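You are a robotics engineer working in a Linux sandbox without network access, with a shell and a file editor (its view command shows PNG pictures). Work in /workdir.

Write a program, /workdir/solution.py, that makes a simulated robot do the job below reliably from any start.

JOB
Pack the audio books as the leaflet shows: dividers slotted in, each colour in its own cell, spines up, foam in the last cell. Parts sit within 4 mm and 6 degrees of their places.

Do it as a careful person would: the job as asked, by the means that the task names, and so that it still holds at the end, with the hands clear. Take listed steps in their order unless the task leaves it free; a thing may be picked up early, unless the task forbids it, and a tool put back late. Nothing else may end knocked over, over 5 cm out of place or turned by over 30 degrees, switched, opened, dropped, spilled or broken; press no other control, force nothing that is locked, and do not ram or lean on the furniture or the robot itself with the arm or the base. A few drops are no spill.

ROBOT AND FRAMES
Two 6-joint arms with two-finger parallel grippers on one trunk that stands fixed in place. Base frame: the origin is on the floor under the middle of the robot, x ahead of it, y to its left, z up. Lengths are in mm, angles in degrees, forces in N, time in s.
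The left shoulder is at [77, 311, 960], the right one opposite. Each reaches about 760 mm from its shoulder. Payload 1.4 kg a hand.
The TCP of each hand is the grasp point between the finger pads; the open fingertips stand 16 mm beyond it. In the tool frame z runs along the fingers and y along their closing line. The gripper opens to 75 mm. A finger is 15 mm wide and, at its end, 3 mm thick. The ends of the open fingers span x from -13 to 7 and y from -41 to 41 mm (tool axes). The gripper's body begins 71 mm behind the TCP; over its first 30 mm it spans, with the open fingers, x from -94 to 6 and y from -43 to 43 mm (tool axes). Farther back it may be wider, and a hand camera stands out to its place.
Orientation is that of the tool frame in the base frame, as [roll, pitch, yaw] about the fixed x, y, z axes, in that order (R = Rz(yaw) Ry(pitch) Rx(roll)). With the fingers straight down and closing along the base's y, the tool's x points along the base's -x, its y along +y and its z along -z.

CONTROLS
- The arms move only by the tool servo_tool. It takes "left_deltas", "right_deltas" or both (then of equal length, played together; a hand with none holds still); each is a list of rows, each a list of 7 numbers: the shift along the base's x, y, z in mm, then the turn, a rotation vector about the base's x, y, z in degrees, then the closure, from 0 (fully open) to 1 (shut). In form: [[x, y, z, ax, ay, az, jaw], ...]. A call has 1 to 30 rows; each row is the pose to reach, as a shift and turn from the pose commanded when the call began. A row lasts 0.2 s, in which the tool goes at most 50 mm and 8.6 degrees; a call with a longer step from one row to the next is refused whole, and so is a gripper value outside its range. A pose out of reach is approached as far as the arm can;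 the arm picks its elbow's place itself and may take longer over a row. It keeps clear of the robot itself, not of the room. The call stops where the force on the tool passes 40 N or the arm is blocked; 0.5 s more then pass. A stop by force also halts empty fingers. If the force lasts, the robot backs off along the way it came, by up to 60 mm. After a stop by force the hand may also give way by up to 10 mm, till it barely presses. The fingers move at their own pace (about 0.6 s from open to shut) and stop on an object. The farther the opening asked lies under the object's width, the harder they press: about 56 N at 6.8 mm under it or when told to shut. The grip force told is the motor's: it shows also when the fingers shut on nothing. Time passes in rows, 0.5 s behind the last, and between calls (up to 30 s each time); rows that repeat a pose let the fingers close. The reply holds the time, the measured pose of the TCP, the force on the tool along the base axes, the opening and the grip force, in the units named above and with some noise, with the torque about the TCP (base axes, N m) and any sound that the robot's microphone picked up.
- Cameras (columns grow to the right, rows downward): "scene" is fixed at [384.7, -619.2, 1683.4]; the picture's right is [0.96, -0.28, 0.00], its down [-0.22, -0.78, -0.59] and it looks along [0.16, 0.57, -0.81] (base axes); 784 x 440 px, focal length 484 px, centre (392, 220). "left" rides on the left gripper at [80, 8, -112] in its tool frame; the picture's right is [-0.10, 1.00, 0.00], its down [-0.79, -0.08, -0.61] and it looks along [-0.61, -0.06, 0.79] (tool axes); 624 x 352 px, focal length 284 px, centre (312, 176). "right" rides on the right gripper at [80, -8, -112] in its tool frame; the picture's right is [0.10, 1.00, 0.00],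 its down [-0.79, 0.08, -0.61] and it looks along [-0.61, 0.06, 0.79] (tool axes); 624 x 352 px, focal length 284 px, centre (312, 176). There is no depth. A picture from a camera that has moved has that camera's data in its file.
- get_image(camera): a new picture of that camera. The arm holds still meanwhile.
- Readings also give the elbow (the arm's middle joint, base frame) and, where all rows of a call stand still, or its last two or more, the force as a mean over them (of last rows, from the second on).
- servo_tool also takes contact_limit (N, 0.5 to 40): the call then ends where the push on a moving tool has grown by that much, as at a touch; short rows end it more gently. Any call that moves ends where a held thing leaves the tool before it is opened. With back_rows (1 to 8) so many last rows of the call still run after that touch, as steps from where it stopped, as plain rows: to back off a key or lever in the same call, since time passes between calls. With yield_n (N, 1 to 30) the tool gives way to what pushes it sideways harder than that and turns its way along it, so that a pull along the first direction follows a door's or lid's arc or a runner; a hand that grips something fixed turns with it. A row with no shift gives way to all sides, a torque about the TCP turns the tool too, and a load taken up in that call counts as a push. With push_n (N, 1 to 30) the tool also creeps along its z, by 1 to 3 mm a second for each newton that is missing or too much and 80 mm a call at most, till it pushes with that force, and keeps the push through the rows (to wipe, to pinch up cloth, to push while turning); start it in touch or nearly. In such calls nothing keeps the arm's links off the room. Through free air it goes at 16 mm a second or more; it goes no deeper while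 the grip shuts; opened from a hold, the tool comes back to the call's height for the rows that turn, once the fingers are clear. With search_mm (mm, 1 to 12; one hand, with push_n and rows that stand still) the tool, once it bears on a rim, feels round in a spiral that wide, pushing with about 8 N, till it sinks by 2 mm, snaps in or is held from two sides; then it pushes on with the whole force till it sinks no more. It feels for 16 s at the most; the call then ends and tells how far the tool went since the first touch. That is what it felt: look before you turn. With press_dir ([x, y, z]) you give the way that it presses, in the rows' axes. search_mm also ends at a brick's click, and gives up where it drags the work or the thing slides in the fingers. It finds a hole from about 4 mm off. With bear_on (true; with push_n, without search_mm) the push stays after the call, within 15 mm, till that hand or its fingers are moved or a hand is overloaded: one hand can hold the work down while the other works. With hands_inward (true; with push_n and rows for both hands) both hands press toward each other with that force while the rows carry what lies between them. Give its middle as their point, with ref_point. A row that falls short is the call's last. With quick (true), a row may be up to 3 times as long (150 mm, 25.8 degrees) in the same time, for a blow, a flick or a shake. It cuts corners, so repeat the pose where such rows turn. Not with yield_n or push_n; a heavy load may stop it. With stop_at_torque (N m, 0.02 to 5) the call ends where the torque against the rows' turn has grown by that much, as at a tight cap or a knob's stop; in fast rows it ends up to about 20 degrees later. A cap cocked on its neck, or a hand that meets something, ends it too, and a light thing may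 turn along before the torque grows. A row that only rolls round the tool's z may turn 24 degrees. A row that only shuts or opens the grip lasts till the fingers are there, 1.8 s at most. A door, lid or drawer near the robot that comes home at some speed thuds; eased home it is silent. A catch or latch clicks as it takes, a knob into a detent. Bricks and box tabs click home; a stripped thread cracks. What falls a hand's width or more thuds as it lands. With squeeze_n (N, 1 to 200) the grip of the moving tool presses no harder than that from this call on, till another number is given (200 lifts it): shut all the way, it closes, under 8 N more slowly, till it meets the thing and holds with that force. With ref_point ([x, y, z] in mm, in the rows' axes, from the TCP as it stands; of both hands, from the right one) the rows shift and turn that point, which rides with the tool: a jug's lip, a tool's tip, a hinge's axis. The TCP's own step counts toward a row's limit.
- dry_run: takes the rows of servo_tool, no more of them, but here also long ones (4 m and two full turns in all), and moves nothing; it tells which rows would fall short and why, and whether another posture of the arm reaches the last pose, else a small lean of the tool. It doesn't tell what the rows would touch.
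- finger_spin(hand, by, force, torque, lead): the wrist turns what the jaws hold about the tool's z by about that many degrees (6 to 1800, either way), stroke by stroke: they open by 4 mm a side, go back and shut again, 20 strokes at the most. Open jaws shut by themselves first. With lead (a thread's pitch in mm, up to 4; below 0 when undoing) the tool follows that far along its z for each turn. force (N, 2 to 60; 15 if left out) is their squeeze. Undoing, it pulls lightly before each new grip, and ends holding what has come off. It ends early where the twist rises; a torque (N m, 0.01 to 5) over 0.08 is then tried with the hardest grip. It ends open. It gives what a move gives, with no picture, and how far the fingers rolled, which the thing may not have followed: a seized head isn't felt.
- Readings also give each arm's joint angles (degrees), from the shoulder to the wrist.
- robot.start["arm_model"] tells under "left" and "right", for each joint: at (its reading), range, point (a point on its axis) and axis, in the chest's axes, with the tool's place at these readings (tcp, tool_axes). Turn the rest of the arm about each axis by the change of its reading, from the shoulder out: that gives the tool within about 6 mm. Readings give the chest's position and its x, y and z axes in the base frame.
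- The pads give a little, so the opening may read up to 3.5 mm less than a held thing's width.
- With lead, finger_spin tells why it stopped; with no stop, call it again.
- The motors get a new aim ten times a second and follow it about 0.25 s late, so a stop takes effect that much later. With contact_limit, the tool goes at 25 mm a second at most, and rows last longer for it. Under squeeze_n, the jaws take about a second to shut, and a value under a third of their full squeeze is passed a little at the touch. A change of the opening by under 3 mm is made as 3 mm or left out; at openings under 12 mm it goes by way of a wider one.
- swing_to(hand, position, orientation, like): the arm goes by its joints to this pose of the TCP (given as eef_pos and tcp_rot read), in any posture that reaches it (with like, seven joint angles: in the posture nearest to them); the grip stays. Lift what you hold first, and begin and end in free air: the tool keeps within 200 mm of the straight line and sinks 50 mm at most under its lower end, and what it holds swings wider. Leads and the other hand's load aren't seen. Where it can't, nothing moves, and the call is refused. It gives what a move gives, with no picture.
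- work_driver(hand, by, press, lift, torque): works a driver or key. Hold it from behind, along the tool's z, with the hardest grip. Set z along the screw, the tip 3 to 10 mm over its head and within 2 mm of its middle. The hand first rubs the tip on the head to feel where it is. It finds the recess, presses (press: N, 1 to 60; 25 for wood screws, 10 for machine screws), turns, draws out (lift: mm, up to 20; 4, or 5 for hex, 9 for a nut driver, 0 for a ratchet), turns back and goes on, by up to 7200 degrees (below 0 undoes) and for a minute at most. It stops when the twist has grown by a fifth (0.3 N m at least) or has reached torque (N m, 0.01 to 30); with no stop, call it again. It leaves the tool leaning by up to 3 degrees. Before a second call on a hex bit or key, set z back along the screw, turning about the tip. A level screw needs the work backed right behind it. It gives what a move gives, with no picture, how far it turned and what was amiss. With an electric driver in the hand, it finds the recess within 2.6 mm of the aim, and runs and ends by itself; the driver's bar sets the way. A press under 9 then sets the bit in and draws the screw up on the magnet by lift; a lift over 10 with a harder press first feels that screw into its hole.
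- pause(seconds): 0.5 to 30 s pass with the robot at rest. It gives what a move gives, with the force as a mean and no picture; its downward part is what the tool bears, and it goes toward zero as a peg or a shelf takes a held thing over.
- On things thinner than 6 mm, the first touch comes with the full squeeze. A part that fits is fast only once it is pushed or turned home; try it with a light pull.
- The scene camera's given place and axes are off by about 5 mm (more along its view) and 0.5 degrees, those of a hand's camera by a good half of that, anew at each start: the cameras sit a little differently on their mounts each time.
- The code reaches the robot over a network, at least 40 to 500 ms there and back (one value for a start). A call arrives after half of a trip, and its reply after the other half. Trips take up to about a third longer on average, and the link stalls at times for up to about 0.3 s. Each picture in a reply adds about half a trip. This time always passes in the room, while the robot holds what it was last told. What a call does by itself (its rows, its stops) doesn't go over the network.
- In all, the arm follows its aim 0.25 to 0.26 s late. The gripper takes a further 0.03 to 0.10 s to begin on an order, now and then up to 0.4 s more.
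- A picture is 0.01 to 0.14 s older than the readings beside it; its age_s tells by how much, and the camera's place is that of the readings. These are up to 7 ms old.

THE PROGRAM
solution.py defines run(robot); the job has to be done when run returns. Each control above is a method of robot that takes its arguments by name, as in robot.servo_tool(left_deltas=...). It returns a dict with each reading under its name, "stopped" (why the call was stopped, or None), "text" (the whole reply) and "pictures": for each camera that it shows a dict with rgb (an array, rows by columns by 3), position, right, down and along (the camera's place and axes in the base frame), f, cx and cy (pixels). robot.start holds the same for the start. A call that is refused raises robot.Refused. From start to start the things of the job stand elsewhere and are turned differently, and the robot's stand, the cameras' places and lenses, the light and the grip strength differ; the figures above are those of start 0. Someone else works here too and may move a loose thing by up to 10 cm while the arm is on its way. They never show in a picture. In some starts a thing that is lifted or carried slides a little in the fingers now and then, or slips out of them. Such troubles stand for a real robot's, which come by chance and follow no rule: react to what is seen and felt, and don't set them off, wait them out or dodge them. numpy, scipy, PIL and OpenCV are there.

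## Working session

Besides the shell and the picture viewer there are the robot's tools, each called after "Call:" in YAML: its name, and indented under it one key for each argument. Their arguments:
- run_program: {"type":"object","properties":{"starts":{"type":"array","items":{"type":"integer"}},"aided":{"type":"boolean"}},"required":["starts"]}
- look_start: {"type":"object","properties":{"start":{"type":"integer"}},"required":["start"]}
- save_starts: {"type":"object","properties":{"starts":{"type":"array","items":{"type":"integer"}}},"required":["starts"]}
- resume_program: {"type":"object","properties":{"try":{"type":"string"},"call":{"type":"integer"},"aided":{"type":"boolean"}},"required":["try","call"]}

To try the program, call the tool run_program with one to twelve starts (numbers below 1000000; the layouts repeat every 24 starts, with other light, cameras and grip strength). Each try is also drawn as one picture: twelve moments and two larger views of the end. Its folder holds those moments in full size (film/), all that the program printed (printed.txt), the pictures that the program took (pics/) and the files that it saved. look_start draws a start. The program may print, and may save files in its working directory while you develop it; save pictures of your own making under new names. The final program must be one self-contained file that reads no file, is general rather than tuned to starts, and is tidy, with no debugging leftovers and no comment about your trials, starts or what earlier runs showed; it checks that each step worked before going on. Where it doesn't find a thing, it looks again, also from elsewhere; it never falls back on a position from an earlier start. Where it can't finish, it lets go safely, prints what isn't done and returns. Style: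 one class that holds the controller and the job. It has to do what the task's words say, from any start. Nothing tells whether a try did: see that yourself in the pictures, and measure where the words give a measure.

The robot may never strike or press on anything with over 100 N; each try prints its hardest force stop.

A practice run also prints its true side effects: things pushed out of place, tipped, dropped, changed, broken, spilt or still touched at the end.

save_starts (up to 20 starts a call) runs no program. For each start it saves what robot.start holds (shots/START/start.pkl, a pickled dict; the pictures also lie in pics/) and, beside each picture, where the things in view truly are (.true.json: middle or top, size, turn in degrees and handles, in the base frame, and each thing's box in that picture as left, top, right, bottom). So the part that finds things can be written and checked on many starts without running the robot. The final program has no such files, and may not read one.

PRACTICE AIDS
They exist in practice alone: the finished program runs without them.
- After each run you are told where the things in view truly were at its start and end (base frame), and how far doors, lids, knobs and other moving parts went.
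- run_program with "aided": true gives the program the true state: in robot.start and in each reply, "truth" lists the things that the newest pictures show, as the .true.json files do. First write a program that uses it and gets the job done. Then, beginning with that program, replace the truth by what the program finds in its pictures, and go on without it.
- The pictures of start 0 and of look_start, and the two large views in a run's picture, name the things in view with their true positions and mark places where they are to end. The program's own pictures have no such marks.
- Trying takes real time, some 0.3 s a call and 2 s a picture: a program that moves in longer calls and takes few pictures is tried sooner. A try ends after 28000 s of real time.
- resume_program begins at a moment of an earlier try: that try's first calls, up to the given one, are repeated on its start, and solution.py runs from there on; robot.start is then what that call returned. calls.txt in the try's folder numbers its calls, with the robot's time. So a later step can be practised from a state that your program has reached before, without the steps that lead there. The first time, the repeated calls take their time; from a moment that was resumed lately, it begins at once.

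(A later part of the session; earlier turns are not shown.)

```bash
cd /workdir && cat src/f_take.py src/g_put.py
```

```text
    # ------------------------------------------------------------ taking parts

    def close(self, arm, squeeze=200):
        """Shuts the fingers and returns the width of what is between them."""
        self.set_jaws(arm, 0, squeeze_n=squeeze)
        arm.held = arm.width
        return arm.width

    def packing_slack(self, arm, part, grip):
        """The arm's slack on the way into the part's place with this grip."""
        way = self.way_in(part, arm)
        places = way.over, way.level[-1], self.goal(part, arm)
        return min(self.slack(arm, self.frame(self.box) @ place @ grip) for place in places)

    def top_grips(self, part, arm, leans=(0,), fits=((BITE, 19),)):
        """Grips over a part's top edge, each with its cost and whether it serves for packing the part."""
        size = SIZES[part.kind]
        ends = [(end * (size[0] / 2 - 12), tilt) for end in (-1, 1) for tilt in (5, 20, 35)]
        for along, tilt in (*SPOTS[part.kind], *ends):
            slack = -9
            if (along, tilt) in SPOTS[part.kind]:
                slack = self.packing_slack(arm, part, top_grip(size, along, tilt)[0])
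            for turn, lean, (bite, spare) in itertools.product((0, 180), leans, fits):
                serves = slack > -1 and bite > 10 and (part.kind != "foam" or abs(lean) < 20)
                hand, opening = top_grip(size, along, tilt, lean, bite, spare)
                cost = tilt + 2 * abs(lean) + 5 * (BITE - bite) + 3 * (19 - spare)
                yield Record(arm=arm, turn=pose(turn=(0, 0, turn)), side=pose(), size=size, roll=0, lean=lean,
                             hand=hand, opening=opening, serves=serves,
                             cost=cost + (8 * max(7 - slack, 0) if serves else 150))

    @staticmethod
    def other_grips(part, arm):
        """Grips on a part that has fallen over. They leave room for the other hand to take it by its top."""
        for roll, along, tilt, turn in itertools.product((90, -90, 180), (0, -30, 30), range(0, 41, 8), (0, 180)):
            side, size = rolled(part.kind, roll)
            for bite, spare in ((BITE, 19), (9, 8)):
                hand, opening = top_grip(size, along, tilt, 0, bite, spare)
                yield Record(arm=arm, turn=pose(turn=(0, 0, turn)), side=side, size=size, roll=roll, lean=0,
                             hand=hand, opening=opening, serves=False,
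                             cost=260 + 2 * tilt + abs(along) + 5 * (BITE - bite))

    def choose_grip(self, part):
        """The plainest grip on the part where it is. One that also serves for packing it is preferred."""
        place, options, best = self.frame(part), [], None
        for arm in self.arms:
            options += self.top_grips(part, arm, (0, -12, 12, -22, 22, -30, 30, -38, 38),
                                      ((BITE, 19), (BITE, 8), (12, 8), (7, 8)))
            options += self.other_grips(part, arm)
        for option in sorted(options, key=lambda option: option.cost):
            if best and option.cost >= best.cost:
                break
            block_, grip = place @ option.turn @ option.side, option.side @ option.hand
            hand = block_ @ option.hand
            if max(hand[2, 2], -block_[2, 2]) > -0.4:
                continue
            points = apply(hand, hand_points(option.opening))
            room = self.room_for(points, part)
            slack = self.slack(option.arm, hand) if room > 0 else 0
            if slack > 0:
                slack = min(slack, self.slack(option.arm, moved(hand, (0, 0, 90))) + 2)
                room = min(room, *(self.room_for(points + up * block_[:3, 2], part) for up in (20, 55)))
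            option.cost += 8 * max(7 - slack, 0) + 10 * max(2.5 - room, 0)
            if (min(slack, room) > 0 and (not best or option.cost < best.cost)
                    and (not option.roll or self.plan_handover(part, option.arm, grip, option.size[1]))):
                best = option
        return best

    def take(self, part):
        """Picks a part up from where it stands or lies."""
        choice = self.choose_grip(part)
        if choice is None:
            self.lose(part)
            raise Postponed(f"the {part.name} can't be gripped where it is")
        arm, holder = choice.arm, part.parent
        self.reframe(part, choice.turn)
        self.stand_by(self.other(arm), part, self.ground(part))
        self.travel(arm, self.over(part, choice, 55), choice.opening)
        self.loosen(part, (0.5, 0.3, 0.1, 0.3, 0.1, 0.2) if holder else (2, 2, 1, 1, 0.5, 1))
        view = self.snap(arm.camera)
        if holder:
            self.check(view, holder)
        else:
            self.measure(view, self.standing())
        if part.match < 0.3:
            self.lose(part)
            raise Trouble(f"the {part.name} isn't where it was")
        try:
            self.line_up(part, choice)
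            self.grip(part, choice)
        except Trouble:
            self.lose(part)
            raise
        self.rise(arm)

    def over(self, part, choice, height):
        """The hand's pose at this distance before a grip."""
        return self.frame(part) @ choice.side @ pose((0, 0, height)) @ choice.hand

    def line_up(self, part, choice):
        """Brings the open fingers exactly in front of a part that has just been measured."""
        _, width, height = choice.size
        self.settle(choice.arm, self.over(part, choice, min(BITE, height) + 7), min((choice.opening - width) / 7, 1.8), 3)

    def shortfall(self, part, choice):
        return (inverse(choice.side) @ self.relative(choice.arm, part) - choice.hand)[2, 3]

    def grip(self, part, choice):
        """Takes the open fingers down around a part, and shuts them."""
        arm, (_, width, height) = choice.arm, choice.size
        self.glide(arm, [self.over(part, choice, -4 * (height < 10))])
        if self.shortfall(part, choice) > 7:
            self.wiggle(arm, np.zeros(3), 3, 0, 8)
        if self.shortfall(part, choice) > 8:
            raise Trouble(f"the fingers don't get down to the {part.name}")
        squeeze = 12 if part.kind == "foam" else 20 if choice.roll else 200
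        if not 0.3 * width < self.close(arm, squeeze) < width + 3:
            raise Trouble(f"the fingers missed the {part.name}")
        self.attach(part, arm)
        part.grip = choice
        if choice.roll:
            return self.loosen(part, (1, 2, 2, 4, 2, 2), inverse(part.place)[:3, 3])
        hand = inverse(part.place)
        tilt = np.degrees(np.arctan2(hand[0, 2], np.hypot(hand[1, 2], hand[2, 2])))
        spread = np.array([0.7, 0.25, 0.7, 0.3, 0.5, 0.2]) + abs(choice.lean) / 38 * np.array([3, 0.5, 6, 3, 3, 1])
        self.reset(part, arm, inverse(hand_pose(hand[:3, 3] * (1, 0, 1), 0, tilt)), spread, axes=[1, 3, 5])

    def plan_handover(self, part, giver, grip, width):
        """A grip for the other hand, and a pose in the air where it can take the part from this grip."""
        taker, own = self.other(giver), apply(grip, hand_points(width + 10))
        for choice in sorted(self.top_grips(part, taker), key=lambda option: option.cost):
            hands = [choice.turn @ pose((0, 0, up)) @ choice.hand for up in (0, 25, 90)]
            if part.kind in DIVIDERS and not choice.serves:
                break
            if min(gap_to_hand(apply(inverse(hand), own), choice.opening) for hand in hands) < 8:
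                continue
            count = 3000
            places = poses(self.random.uniform((330, -130, 0), (520, 130, 0), (count, 3)),
                           Rotation.from_quat(self.random.normal(size=(count, 4))))
            points = np.vstack([apply(hand, np.vstack(hand_hulls(OPENING))) for hand in (grip, hands[0])]
                               + [corners(part.shape)])
            places[:, 2, 3] = CRUISE + SLIDE - (places[:, 2, :3] @ points.T).min(1)
            wrists = [places @ hand @ (0, 0, -200, 1) for hand in (grip, hands[0])]
            apart = giver.side * (wrists[0][:, 1] - wrists[1][:, 1])
            lowest = np.minimum(*(wrist[:, 2] for wrist in wrists))
            facing = np.minimum(*(-(places @ hand)[:, 0, 0] + (places @ hand)[:, 0, 2] for hand in (grip, hands[0])))
            places = places[(apart > 150) & (lowest > CRUISE + 80) & (facing > 0)][:40]
            slacks = [min(self.slack(giver, place @ grip), self.slack(taker, place @ hands[0]),
                          self.slack(taker, place @ hands[2]) + 4) for place in places]
            if max(slacks, default=0) > 10:
                return choice, places[np.argmax(slacks)]
        return None

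    def hand_over(self, part):
        """Passes a part to the other hand, which takes it by its top edge."""
        giver, taker = part.parent, self.other(part.parent)
        self.park(taker)
        self.measure_load(part, self.snap(giver.camera))
        plan = self.plan_handover(part, giver, self.relative(giver, part), giver.width)
        if plan is None:
            self.set_down(part)
            raise Trouble(f"the {part.name} can't be passed to the other hand")
        choice, place = plan
        self.travel(giver, place @ self.relative(giver, part))
        self.reframe(part, choice.turn)
        try:
            self.travel(taker, self.over(part, choice, 90), choice.opening)
            self.loosen(giver, (3, 3, 3, 1, 1, 1))
            for height in (60, 40):
                self.glide(taker, [self.over(part, choice, height)], pace=10)
                self.measure_load(part, self.snap(giver.camera))
                if not self.measure_load(part, self.snap(taker.camera)) >= MATCH:
                    raise Trouble(f"the {taker.name} hand doesn't see the {part.name} in the other")
            self.line_up(part, choice)
            self.grip(part, choice)
        except Trouble:
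            self.withdraw(taker, choice.opening)
            raise
        self.withdraw(giver, min(giver.width + 25, OPENING))

    def withdraw(self, arm, opening):
        """Opens a hand in the air, draws it back along its fingers and parks it."""
        self.set_jaws(arm, opening)
        self.shift(arm, -55 * self.frame(arm)[:3, 2])
        self.park(arm)

    def free_places(self, part):
        """Where a held part may be put: between the rails of the racks' divider slots, or on the bare table."""
        arm, (length, width, _) = part.parent, part.grip.size
        lanes = [self.frame(rack) @ pose((x, side * 87, BOARD)) for rack, side in zip(self.racks, (1, -1))
                 for x in (-55, 0, 55) if width < 20 and abs(x) + length / 2 < 120]
        x, y, _ = self.ground(self.box)
        spots = np.array([(x + ahead, y + aside, 0) for ahead in range(-60, 230, 10) for aside in range(-170, 171, 10)])
        left, right = (self.ground(rack)[1] for rack in self.racks)
        gaps = np.min([clearance(spots, (length / 2, width / 2), self.ground(thing), footprint(thing.shape))
                       for thing in self.standing() if thing.parent is None], axis=0)
        costs = np.linalg.norm(spots[:, :2] - arm.pivots[0, :2], axis=1) - 6 * np.minimum(gaps, 32)
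        free = (gaps > 20) & (right + RACK_HALF[1] < spots[:, 1]) & (spots[:, 1] < left - RACK_HALF[1])
        places = [pose((x, y, TABLE)) for x, y, _ in spots[free][np.argsort(costs[free])]] + lanes
        return [place @ inverse(part.grip.side) for place in places]

    def put_aside(self, part):
        """Lowers a held part onto a free place, the way up that it was gripped."""
        arm, grip = part.parent, self.relative(part.parent, part)
        points = np.vstack([apply(grip, hand_points(part.grip.size[1] + 20)), edge_points(part.shape, 5).point])
        for place in self.free_places(part):
            if (self.reaches(arm, moved(place @ grip, (0, 0, 60)))
                    and self.room_for(apply(place, points) + (0, 0, 5)) > 3):
                break
        else:
            raise Trouble(f"there is no room to set the {part.name} down")
        holder = self.holder_under(place)
        place = inverse(self.frame(holder)) @ place
        self.stand_by(self.other(arm), visited=(self.frame(holder) @ place)[:3, 3])
        self.travel(arm, moved(self.frame(holder) @ place @ grip, (0, 0, 90)))
        view = self.snap(arm.camera)
        for each in (*self.racks, self.box):
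            self.check(view, each)
        self.measure_load(part, view, slide=2.0)
        hand = self.frame(holder) @ place @ self.relative(arm, part)
        self.settle(arm, moved(hand, (0, 0, 26)), 2, 4)
        self.glide(arm, [moved(hand, (0, 0, -2))], pace=4)
        self.reset(part, holder, place, (3, 2, 1, 1, 0.3, 1))

    def set_down(self, part):
        arm = part.parent
        self.put_aside(part)
        self.set_jaws(arm, min(part.grip.size[1] + 22, OPENING))
        self.rise(arm)

    def regrip(self, part):
        """Rests a divider on its edge and shifts the fingers on it. It would fall over if it were let go."""
        arm = part.parent
        self.put_aside(part)
        self.set_jaws(arm, 12)
        self.grip(part, min(self.top_grips(part, arm), key=lambda option: option.cost))
        self.rise(arm)

    def well_held(self, part):
        """Whether the grip on a part serves for packing it, as the part now sits between the fingers."""
        hand = self.relative(part.parent, part)
        bite = SIZES[part.kind][2] - apply(hand, hand_hulls(0)[0])[:, 2].min()
        return (part.grip.serves and bite > 7 and abs(hand[0, 2] - part.grip.hand[0, 2]) < 0.25
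                and self.packing_slack(part.parent, part, hand) > -4)

    def fetch(self, part):
        """Gets a part into a hand, in a grip that serves for packing it."""
        for _ in range(4):
            if part.parent not in self.arms:
                self.take(part)
            if self.well_held(part):
                return
            if part.grip.roll:
                self.hand_over(part)
            elif part.kind in DIVIDERS:
                self.regrip(part)
            else:
                self.set_down(part)
        raise Trouble(f"no grip on the {part.name} serves for packing it")

    # ------------------------------------------------------------ putting parts in

    def goal(self, part, arm=None):
        """A part's place in the box. The comb's x axis points away from the hand that packs it."""
        turn = -90 * (arm or self.arms[0]).side if part.kind == "comb" else 0
        return pose((*part.spot, FLOOR), (0, 0, turn))

    def way_in(self, part, arm):
        """The poses in the box that a part goes through.

        It comes slanting, so that its near lower corner enters first. Then that corner is
        drawn against the near side and the part is levelled, which brings the far corner in.
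        """
        half, rim, tall = SIZES[part.kind][0] / 2, RIM - FLOOR, SIZES["cassette"][2]
        upper, lower = part.lanes

        def at(inward, aside, height, slant):
            return self.goal(part, arm) @ pose((inward - half, aside, height), (0, -slant, 0)) @ pose((half, 0, 0))

        if part.kind in DIVIDERS:
            slant = np.degrees(9 / half)
            return Record(over=at(1, 0, rim + 30, slant), aim=at(1, 0, rim + 4, slant), across=0.5,
                          corner=[at(1, 0, rim - 9, slant)],
                          level=[at(-1.5, 0, rim - 9, slant), at(-1.5, 0, rim - 13, 0)])
        return Record(over=at(5, upper, tall + 34, 8), aim=at(5, upper, tall + 5, 8), across=1.0,
                      corner=[at(5, upper, tall - 5, 8), at(5, lower, rim + 6, 8), at(5, lower, rim - 12, 8)],
                      level=[at(-4, lower, rim - 12, 8), at(-4, lower, rim - 24, 0)])

    def hand_for(self, part, place):
        """The hand's pose that brings the part it holds to this place in the box."""
        return self.frame(self.box) @ place @ self.relative(part.parent, part)

    def depths(self, part):
        """How far the near and the far end of a part's lower edge are below the box's rim."""
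        half = SIZES[part.kind][0] / 2
        return RIM - apply(self.relative(part, self.box), [(-half, 0, 0), (half, 0, 0)])[:, 2]

    def views_of_box(self, arm):
        """Measures the box from the side and with the working hand's camera, and returns both views."""
        self.loosen(self.box, STANDING * 0.5)
        side, own = self.snap(self.other(arm).camera), self.snap(arm.camera)
        self.check(side, self.box)
        self.fit(own, self.family(self.box))
        return side, own

    def watch(self, part, slide=2.0):
        """Measures the box and the part in the hand, with the hand's own camera and from the side."""
        for view in self.views_of_box(part.parent)[::-1]:
            self.measure_load(part, view, slide)
            slide = 0

    def measure_load(self, part, view, slide=1.0):
        """Fits a held part, which may have slid between the fingers by about this much."""
        hand = self.relative(part.parent, part)
        across = np.abs(hand[:3, 1])
        play = np.r_[1.02 - across, 0.03 + 0.8 * across]
        self.loosen(part, slide * play, hand[:3, 3])
        match = self.fit(view, [part])
        return match if match >= MATCH else self.fit_loosely(view, [part], [(part, 8 * play, hand[:3, 3])])

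    def put_in(self, part):
        arm, divider = part.parent, part.kind in DIVIDERS
        way = self.way_in(part, arm)

        def follow(places, pace=4.0):
            self.glide(arm, [self.hand_for(part, place) for place in places], pace)

        def corner():
            return apply(self.relative(part, arm), (-SIZES[part.kind][0] / 2, 0, 0))

        self.stand_by(self.other(arm), part)
        self.travel(arm, self.hand_for(part, way.over))
        self.stand_by(self.other(arm), part)
        self.watch(part)
        if not self.well_held(part):
            raise Trouble(f"the {part.name} has slid between the fingers")
        self.settle(arm, self.hand_for(part, way.aim), way.across, 1.5, corner())
        follow(way.corner)
        if self.depths(part)[0] < 4.5:
            self.wiggle(arm, corner(), 3, 0, 7)
        self.watch(part, slide=1.0)
        if self.depths(part)[0] < 4:
            raise Trouble(f"the {part.name} caught on the rim")
        follow(way.level, pace=3)
        self.watch(part, slide=1.0)
        if divider and self.depths(part).min() < 6:
            self.wiggle(arm, corner(), 1, 1.2, 6)
            self.watch(part, slide=1.0)
        if self.depths(part).min() < (5 if divider else 14):
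            raise Trouble(f"the far end of the {part.name} doesn't go in")
        self.lower(part)

    def lower(self, part):
        """Lowers a part as far as the fingers have room, and works it free where it catches."""
        arm, place = part.parent, self.goal(part, part.parent) @ pose((0, 0, 1))
        tips = apply(place @ self.relative(arm, part), hand_hulls(0)[0])[:, 2].min()
        if part.kind not in DIVIDERS:
            level = RIM if abs(part.lanes[1]) > 3 else FLOOR + SIZES["cassette"][2]
            place = moved(place, (0, 0, max(level + 3 - tips, 0)))
        for _ in range(3):
            if self.glide(arm, [self.hand_for(part, place)]) < 4:
                break
            self.wiggle(arm, np.zeros(3), 2.5, 0.5, 6)
        self.watch(part, slide=1.0)
        if RIM - place[2, 3] - self.depths(part).min() > 14:
            raise Trouble(f"the {part.name} doesn't go down")

    def let_go(self, part):
        arm = part.parent
        self.reset(part, self.box, self.goal(part, arm), np.zeros(6))
        self.set_jaws(arm, SIZES[part.kind][1] + 13)
        self.rise(arm, 60)
        self.inspect(part, arm)

    def inspect(self, part, arm):
        """Measures how a part sits in the box. One whose end rests on the rim is lost."""
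        goal, half = self.goal(part, arm), SIZES[part.kind][0] / 2
        self.reset(part, self.box, goal, (1, 1, 2.5, 1.5, 1.5, 0.4))
        side, own = self.views_of_box(arm)
        seated = [self.fit(view, [part], least=np.inf) for view in (side, own)]
        kept, tilted = (self.mean.copy(), self.covariance.copy()), []
        for end in (-1, 1):
            turn = (0, end * np.degrees(np.arcsin((RIM - FLOOR) / 2 / half)), 0)
            self.reset(part, self.box, goal @ pose((end * half, 0, 0), turn) @ pose((-end * half, 0, 0)),
                       (4, 1, 3, 1.5, 3, 0.4))
            tilted.append(self.fit(side, [part], least=np.inf))
        part.place, (self.mean, self.covariance), part.match = goal, kept, np.fmax(*seated)
        if not part.match > 0.3 or np.fmax(*tilted) > max(seated[0], 0.35) + 0.12:
            self.lose(part)

    def sits(self, part):
        """Whether a part is in its place, whichever of its ends points where. A cassette may be on either side."""
        if part.lost or part.spot is None or part.parent in self.arms:
            return False
        place, middle = self.relative(part, self.box), (0, 0, SIZES[part.kind][2] / 2)
        miss = np.abs(apply(place, middle) - middle - (*part.cell, FLOOR)) - (0, 9.4 * (part.kind == "cassette"), 0)
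        turn = (inverse(self.goal(part)) @ place)[:3, :3]
        return min(abs(turn[0, 0]), turn[2, 2]) > np.cos(np.radians(7)) and np.all(np.abs(miss) < (4, 3.8, 5.5))

    def press(self, part, arm):
        """Pushes on the top of a part with the shut fingers."""
        for along, tilt in SPOTS[part.kind]:
            top = hand_pose((along / 2, 0, SIZES[part.kind][2] + finger_drop(tilt)), 0, tilt)
            hand = self.frame(self.box) @ self.goal(part, arm) @ top
            if self.reaches(arm, moved(hand, (0, 0, 45))):
                break
        self.travel(arm, moved(hand, (0, 0, 45)), 4)
        self.settle(arm, moved(hand, (0, 0, 28)), 1.5, 3)
        self.glide(arm, [moved(hand, (0, 0, -8))], pace=3)
        self.rise(arm, 60)
        self.inspect(part, arm)
```

```bash
cd /workdir && cat src/h_job.py src/z_dev.py; cat summ.sh; cat ex5.py
```

```text
    # ------------------------------------------------------------ the job

    def stages(self):
        """Gives each part its place in the box, and returns the leaflet's steps as lists of parts."""
        comb = [part for part in self.parts if part.kind == "comb"]
        crosses = sorted((part for part in self.parts if part.kind == "cross"), key=lambda part: -self.ground(part)[1])
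        for part, y in zip(comb + crosses, (0, PITCH, 0, -PITCH)):
            part.cell = np.array([0, y])
        contents = []
        for row, x in ((BACK_ROW, 58), (FRONT_ROW, -58)):
            for colour, y in zip(row, PITCH * np.array([1.5, 0.5, -0.5, -1.5])):
                for part in self.parts:
                    if part.colour == colour:
                        part.cell = -self.label_side * np.array([x, y])
                        contents.append(part)
        return comb, crosses, contents[:-1], contents[-1:]

    def mates(self, part):
        """The other cassette of the same colour, if it is in its place."""
        return [other for other in self.parts if other is not part and other.colour == part.colour
                and other.kind == "cassette" and self.sits(other)]

    def choose_spot(self, part):
        """The first cassette of a pair is set against one side of its cell, to leave room for the second."""
        plan = self.label_side * np.array([10.3, -5, -5]) * (part.kind == "cassette")
        for mate in self.mates(part):
            plan = np.sign(part.cell[1] - self.relative(mate, self.box)[1, 3]) * np.array([8.5, 1.7, -1.5])
        part.spot, part.lanes = part.cell + (0, plan[0]), plan[1:]

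    def pack(self, part):
        """Takes a part from wherever it is to its place, and checks that it sits there."""
        self.bring_box(leeway=(30, 35, 10))
        self.choose_spot(part)
        if part.lost:
            self.search(part)
        if self.sits(part):
            return
        self.fetch(part)
        arm = part.parent
        self.put_in(part)
        self.let_go(part)
        if not (part.lost or self.sits(part)):
            self.press(part, arm)
        if not self.sits(part):
            self.lose(part)
            raise Trouble(f"the {part.name} doesn't sit in its place")

    def pack_stage(self, parts):
        """Packs these parts. One that fails waits for the others; what is in its cell is then looked at again."""
        for _ in range(4):
            for part in sorted(parts, key=lambda part: not part.lost):
                try:
                    if not self.sits(part):
                        self.persist(self.pack, part, tries=10 if part.kind in DIVIDERS else 4)
                except Trouble as trouble:
                    print("Left for later:", trouble)
                    if part.parent in self.arms:
                        for mate in self.mates(part):
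                            self.lose(mate)
                    self.persist(self.empty_hands)
        if not all(map(self.sits, parts)):
            raise Trouble("a step of the leaflet can't be finished")

    def check_contents(self):
        """Looks at the packed box from two sides. What isn't seen in its place is lost."""
        self.find_holders()
        parts = [part for part in self.parts if part.kind not in DIVIDERS]
        matches = np.zeros(len(parts))
        for arm in self.arms:
            self.park(self.other(arm))
            view = self.look_at(arm, self.ground(self.box), distance=270)
            self.check(view, self.box)
            for number, part in enumerate(parts):
                self.loosen(part, (0.5, 0.5, 2, 1, 1, 0.2))
                matches[number] = np.fmax(matches[number], self.fit(view, [part]))
        for part, match in zip(parts, matches):
            if match < 0.3 or not self.sits(part):
                self.lose(part)

    def empty_hands(self):
        self.back_off()
        for arm in self.arms:
            if self.load(arm):
                self.find_holders()
                self.set_down(self.load(arm))

    def run(self):
        try:
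            self.persist(self.survey)
            self.persist(self.read_label, tries=6)
            stages = self.stages()
            for parts in stages:
                self.pack_stage(parts)
            self.persist(self.check_contents)
            for parts in stages:
                self.pack_stage(parts)
        except Trouble as trouble:
            print("Stopping:", trouble)
        try:
            self.persist(self.empty_hands)
            for arm in self.arms:
                self.persist(self.park, arm)
        except Trouble as trouble:
            print("The hands aren't clear:", trouble)
        missing = [part.name for part in self.parts if not self.sits(part)]
        if missing or not self.parts:
            print("Not packed:", ", ".join(missing) or "everything")
        else:
            print("The box is packed.")


def run(robot):
    Packer(robot).run()


# ---- dev hooks
import pickle,sys,types,time,os,traceback,gzip
np.set_printoptions(precision=1,suppress=True,linewidth=200)
_m=types.ModuleType('packer_rec');sys.modules['packer_rec']=_m;_m.Record=Record;Record.__module__='packer_rec'
_n=[0,0,0];_snap=Packer.snap;_fit=Packer.fit;_refine=Packer.refine;_last=[]
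def _snap2(self,camera):
    v=_snap(self,camera);_n[0]+=1;v.id=_n[0];return v
def _refine2(self,*a):
    r=_refine(self,*a);_last.append(r);return r
def _save(view):
    if not hasattr(view,'saved'):
        view.saved=1;cv2.imwrite(f'view{view.id:03d}.png',np.dstack([view.rgb[...,::-1].astype(np.uint8),255-view.hidden.astype(np.uint8)]))
    return Record(**{k_:v for k_,v in view.__dict__.items() if k_ in('camera','focal','centre','id','eye')})
def _st(self): return {k_:v for k_,v in self.__dict__.items() if k_!='robot'}
def _fit2(self,view,things,*a,**k):
    _n[1]+=1
    with gzip.open(f'fit{_n[1]:03d}.pkl','wb',1) as f: pickle.dump((_st(self),_save(view),things,a,k),f)
    _last.clear();m=_fit(self,view,things,*a,**k);r=max(_last,key=lambda r:r.score) if _last else None
    print(f'      fit {_n[1]} view {view.id} {view.camera.name} {things[0].kind}x{len(things)} m={m:.2f}',f'z={np.linalg.norm(r.guess):.1f}' if hasattr(r,'guess') else '')
    return m
Packer.snap=_snap2;Packer.fit=_fit2;Packer.refine=_refine2
def _after(name,text):
    old=getattr(Packer,name)
    def new(self,*a,**k):
        r=old(self,*a,**k);t=text(self,r,*a,**k)
        if t: print(t)
        return r
    setattr(Packer,name,new)
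def _held(s,arm):
    p=s.load(arm)
    if p is None or p is s.box: return ''
    h=SIZES[p.kind][0]/2;return ' '.join(map(str,apply(s.relative(p,s.box),[(-h,0,0),(h,0,0)])))
_after('watch',lambda s,r,p,**k:f'   seen {_held(s,p.parent)} in hand {twist(s.relative(p.parent,p))} #{s.robot.n}')
for _w in('settle','wiggle','glide','shift'): _after(_w,lambda s,r,arm,*a,_w=_w,**k:_held(s,arm) and f'   {_w} {_held(s,arm)} #{s.robot.n}')
_after('inspect',lambda s,r,p,arm:f'INSPECT {p.name} m={p.match:.2f} {twist(inverse(s.goal(p,arm))@s.relative(p,s.box))} {s.sits(p)} #{s.robot.n}')
def _opt(r): return f'{r.arm.name} at={r.hand[:3,3]} tilt={np.degrees(np.arcsin(r.hand[0,2])):.0f} lean={r.lean} roll={r.roll} open={r.opening:.0f} serves={r.serves} cost={r.cost:.0f}'
_after('choose_grip',lambda s,r,p:f'GRIP {p.name} '+(f'{_opt(r)} #{s.robot.n}' if r else 'none'))
_after('hand_over',lambda s,r,p:f'HANDOVER {p.name} {_opt(p.grip)} #{s.robot.n}')
_after('regrip',lambda s,r,p:f'REGRIP {p.name} {_opt(p.grip)} #{s.robot.n}')
_after('set_down',lambda s,r,p:f'SETDOWN {p.name} {twist(s.frame(p))} #{s.robot.n}')
_after('check_contents',lambda s,r:'FINAL '+' | '.join(f'{p.colour[:3]} {p.match:.2f} {int(p.lost)} {twist(inverse(s.goal(p))@s.relative(p,s.box))[:3]}' for p in s.parts))
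_after('close',lambda s,r,arm,*a:f'   closed {r}')
_after('wall_grip',lambda s,r,poses:'WALL none' if r is None else f'WALL {r[0].name} {twist(r[1])} {r[2]}/{len(poses)} from {s.ground(s.box)} #{s.robot.n}')
_after('read_label',lambda s,r:f'LABEL {s.label_side} box {s.ground(s.box)} #{s.robot.n}')
_after('survey',lambda s,r:f'SURVEY box {s.ground(s.box)} foam {s.ground(s.foam)} {s.foam.match:.2f} '+' '.join(p.colour[:3] for p in s.parts))
_after('best_place',lambda s,r,v,t,*a,**k:f'   place {t.kind} {r[0][:2,3]} {heading(r[0]):.0f} {r[1]:.2f}')
_after('locate',lambda s,r,p,*a:f'FOUND {r} {p.name} {twist(s.frame(p))} m={p.match:.2f}')
_drive=Packer.drive
def _drive2(s,arm,aims,pace=40.,rest=1):
    r=_drive(s,arm,aims,pace,rest)
    if sys._getframe(1).f_code.co_name=='settle': print('      try',twist(inverse(aims[-1])@arm.reading),arm.trim)
    return r
Packer.drive=_drive2
def _dump(s,r,part,centre):
    _n[2]+=1
    with gzip.open(f'search{_n[2]:02d}.pkl','wb',1) as f: pickle.dump((_st(s),[_save(v) for v in r],part,centre,s.robot.truth),f)
    return f'SEARCH {_n[2]} {part.name} {centre}'
_after('search_views',_dump)
class _Tap:
    def __init__(s,r): s.r=r;s.start=r.start;s.Refused=r.Refused;s.n=0;s.truth=None
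    def __getattr__(s,name):
        def call(**k):
            rep=getattr(s.r,name)(**k);s.n+=1;s.truth=rep.get('truth',s.truth)
            if name=='servo_tool':
                odd=[l for l in rep['text'].split('\n') if not l.startswith(('clock','left_','right_','chest','stops so far')) and 'allow a turn' not in l]
                if odd or rep['stopped']: print('   !! call',s.n,rep['clock'],' | '.join(odd)[:170],[rep[a+'_eef_pos'] for a in('left','right') if a+'_deltas' in k])
            return rep
        return call
def _main(P): P.run()
#EXTRA
def run(robot):
    with open('log.txt','w',buffering=1) as f:
        old=sys.stdout;sys.stdout=f
        try: _main(Packer(_Tap(robot)))
        except Exception: traceback.print_exc(file=f)
        finally: sys.stdout=old
#!/bin/bash
# ./summ.sh RUN [lines]
for d in runs/$1_start*; do echo "== $d $(grep -c INSPECT $d/log.txt) inspected; reach: $(grep -c 'out of reach' $d/log.txt)"; grep -E 'Not packed|Stopping|Left for|HANDOVER|REGRIP|SETDOWN|Trying|packed|Error|stopped in|SEARCH|FOUND|False|lean=-?[1-9]' $d/log.txt | sed 's/the commanded pose is now the measured one//' | cut -c1-150 | head -${2:-7}; done
def _main(P):
    rng=np.random.default_rng(int(abs(P.robot.start['left_eef_pos'][2])*10))
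    P.survey();P.persist(P.read_label,tries=6);order=P.packing_order()
    dropdiv=rng.uniform()<2
    for k,part in enumerate(order):
        try:
            if k<4 and k%2 or k>=4 and k%3!=1 or k==18:
                c=P.choose_grip(part)
                if c is None or part.lost: continue
                arm=c.arm;P.reframe(part,c.turn);P.stand_by(P.other(arm),part.spot);P.come_over(arm,part,c.grip,c.opening);P.grip_faces(arm,part,c)
                h=rng.uniform(25,90);P.shift(arm,(0,0,h),12);P.shift(arm,(rng.normal()*8,rng.normal()*7,0))
                P.lose(part);P.set_jaws(arm,SIZES[part.kind][1]+25);print('DROP',part.name,round(h));P.rise(arm)
                centre=P.frame(part)[:3,3];yaw=heading(P.frame(part))
                t=time.process_time();P.locate(part,P.search_views(part,centre),centre,yaw,45);print('time',time.process_time()-t)
            else: P.persist(P.pack,part,tries=2)
        except Trouble as t:
            print('TROUBLE',t);P.back_off()
            for arm in P.arms:
                if P.load(arm): P.lose(P.load(arm));P.set_jaws(arm,75)
```

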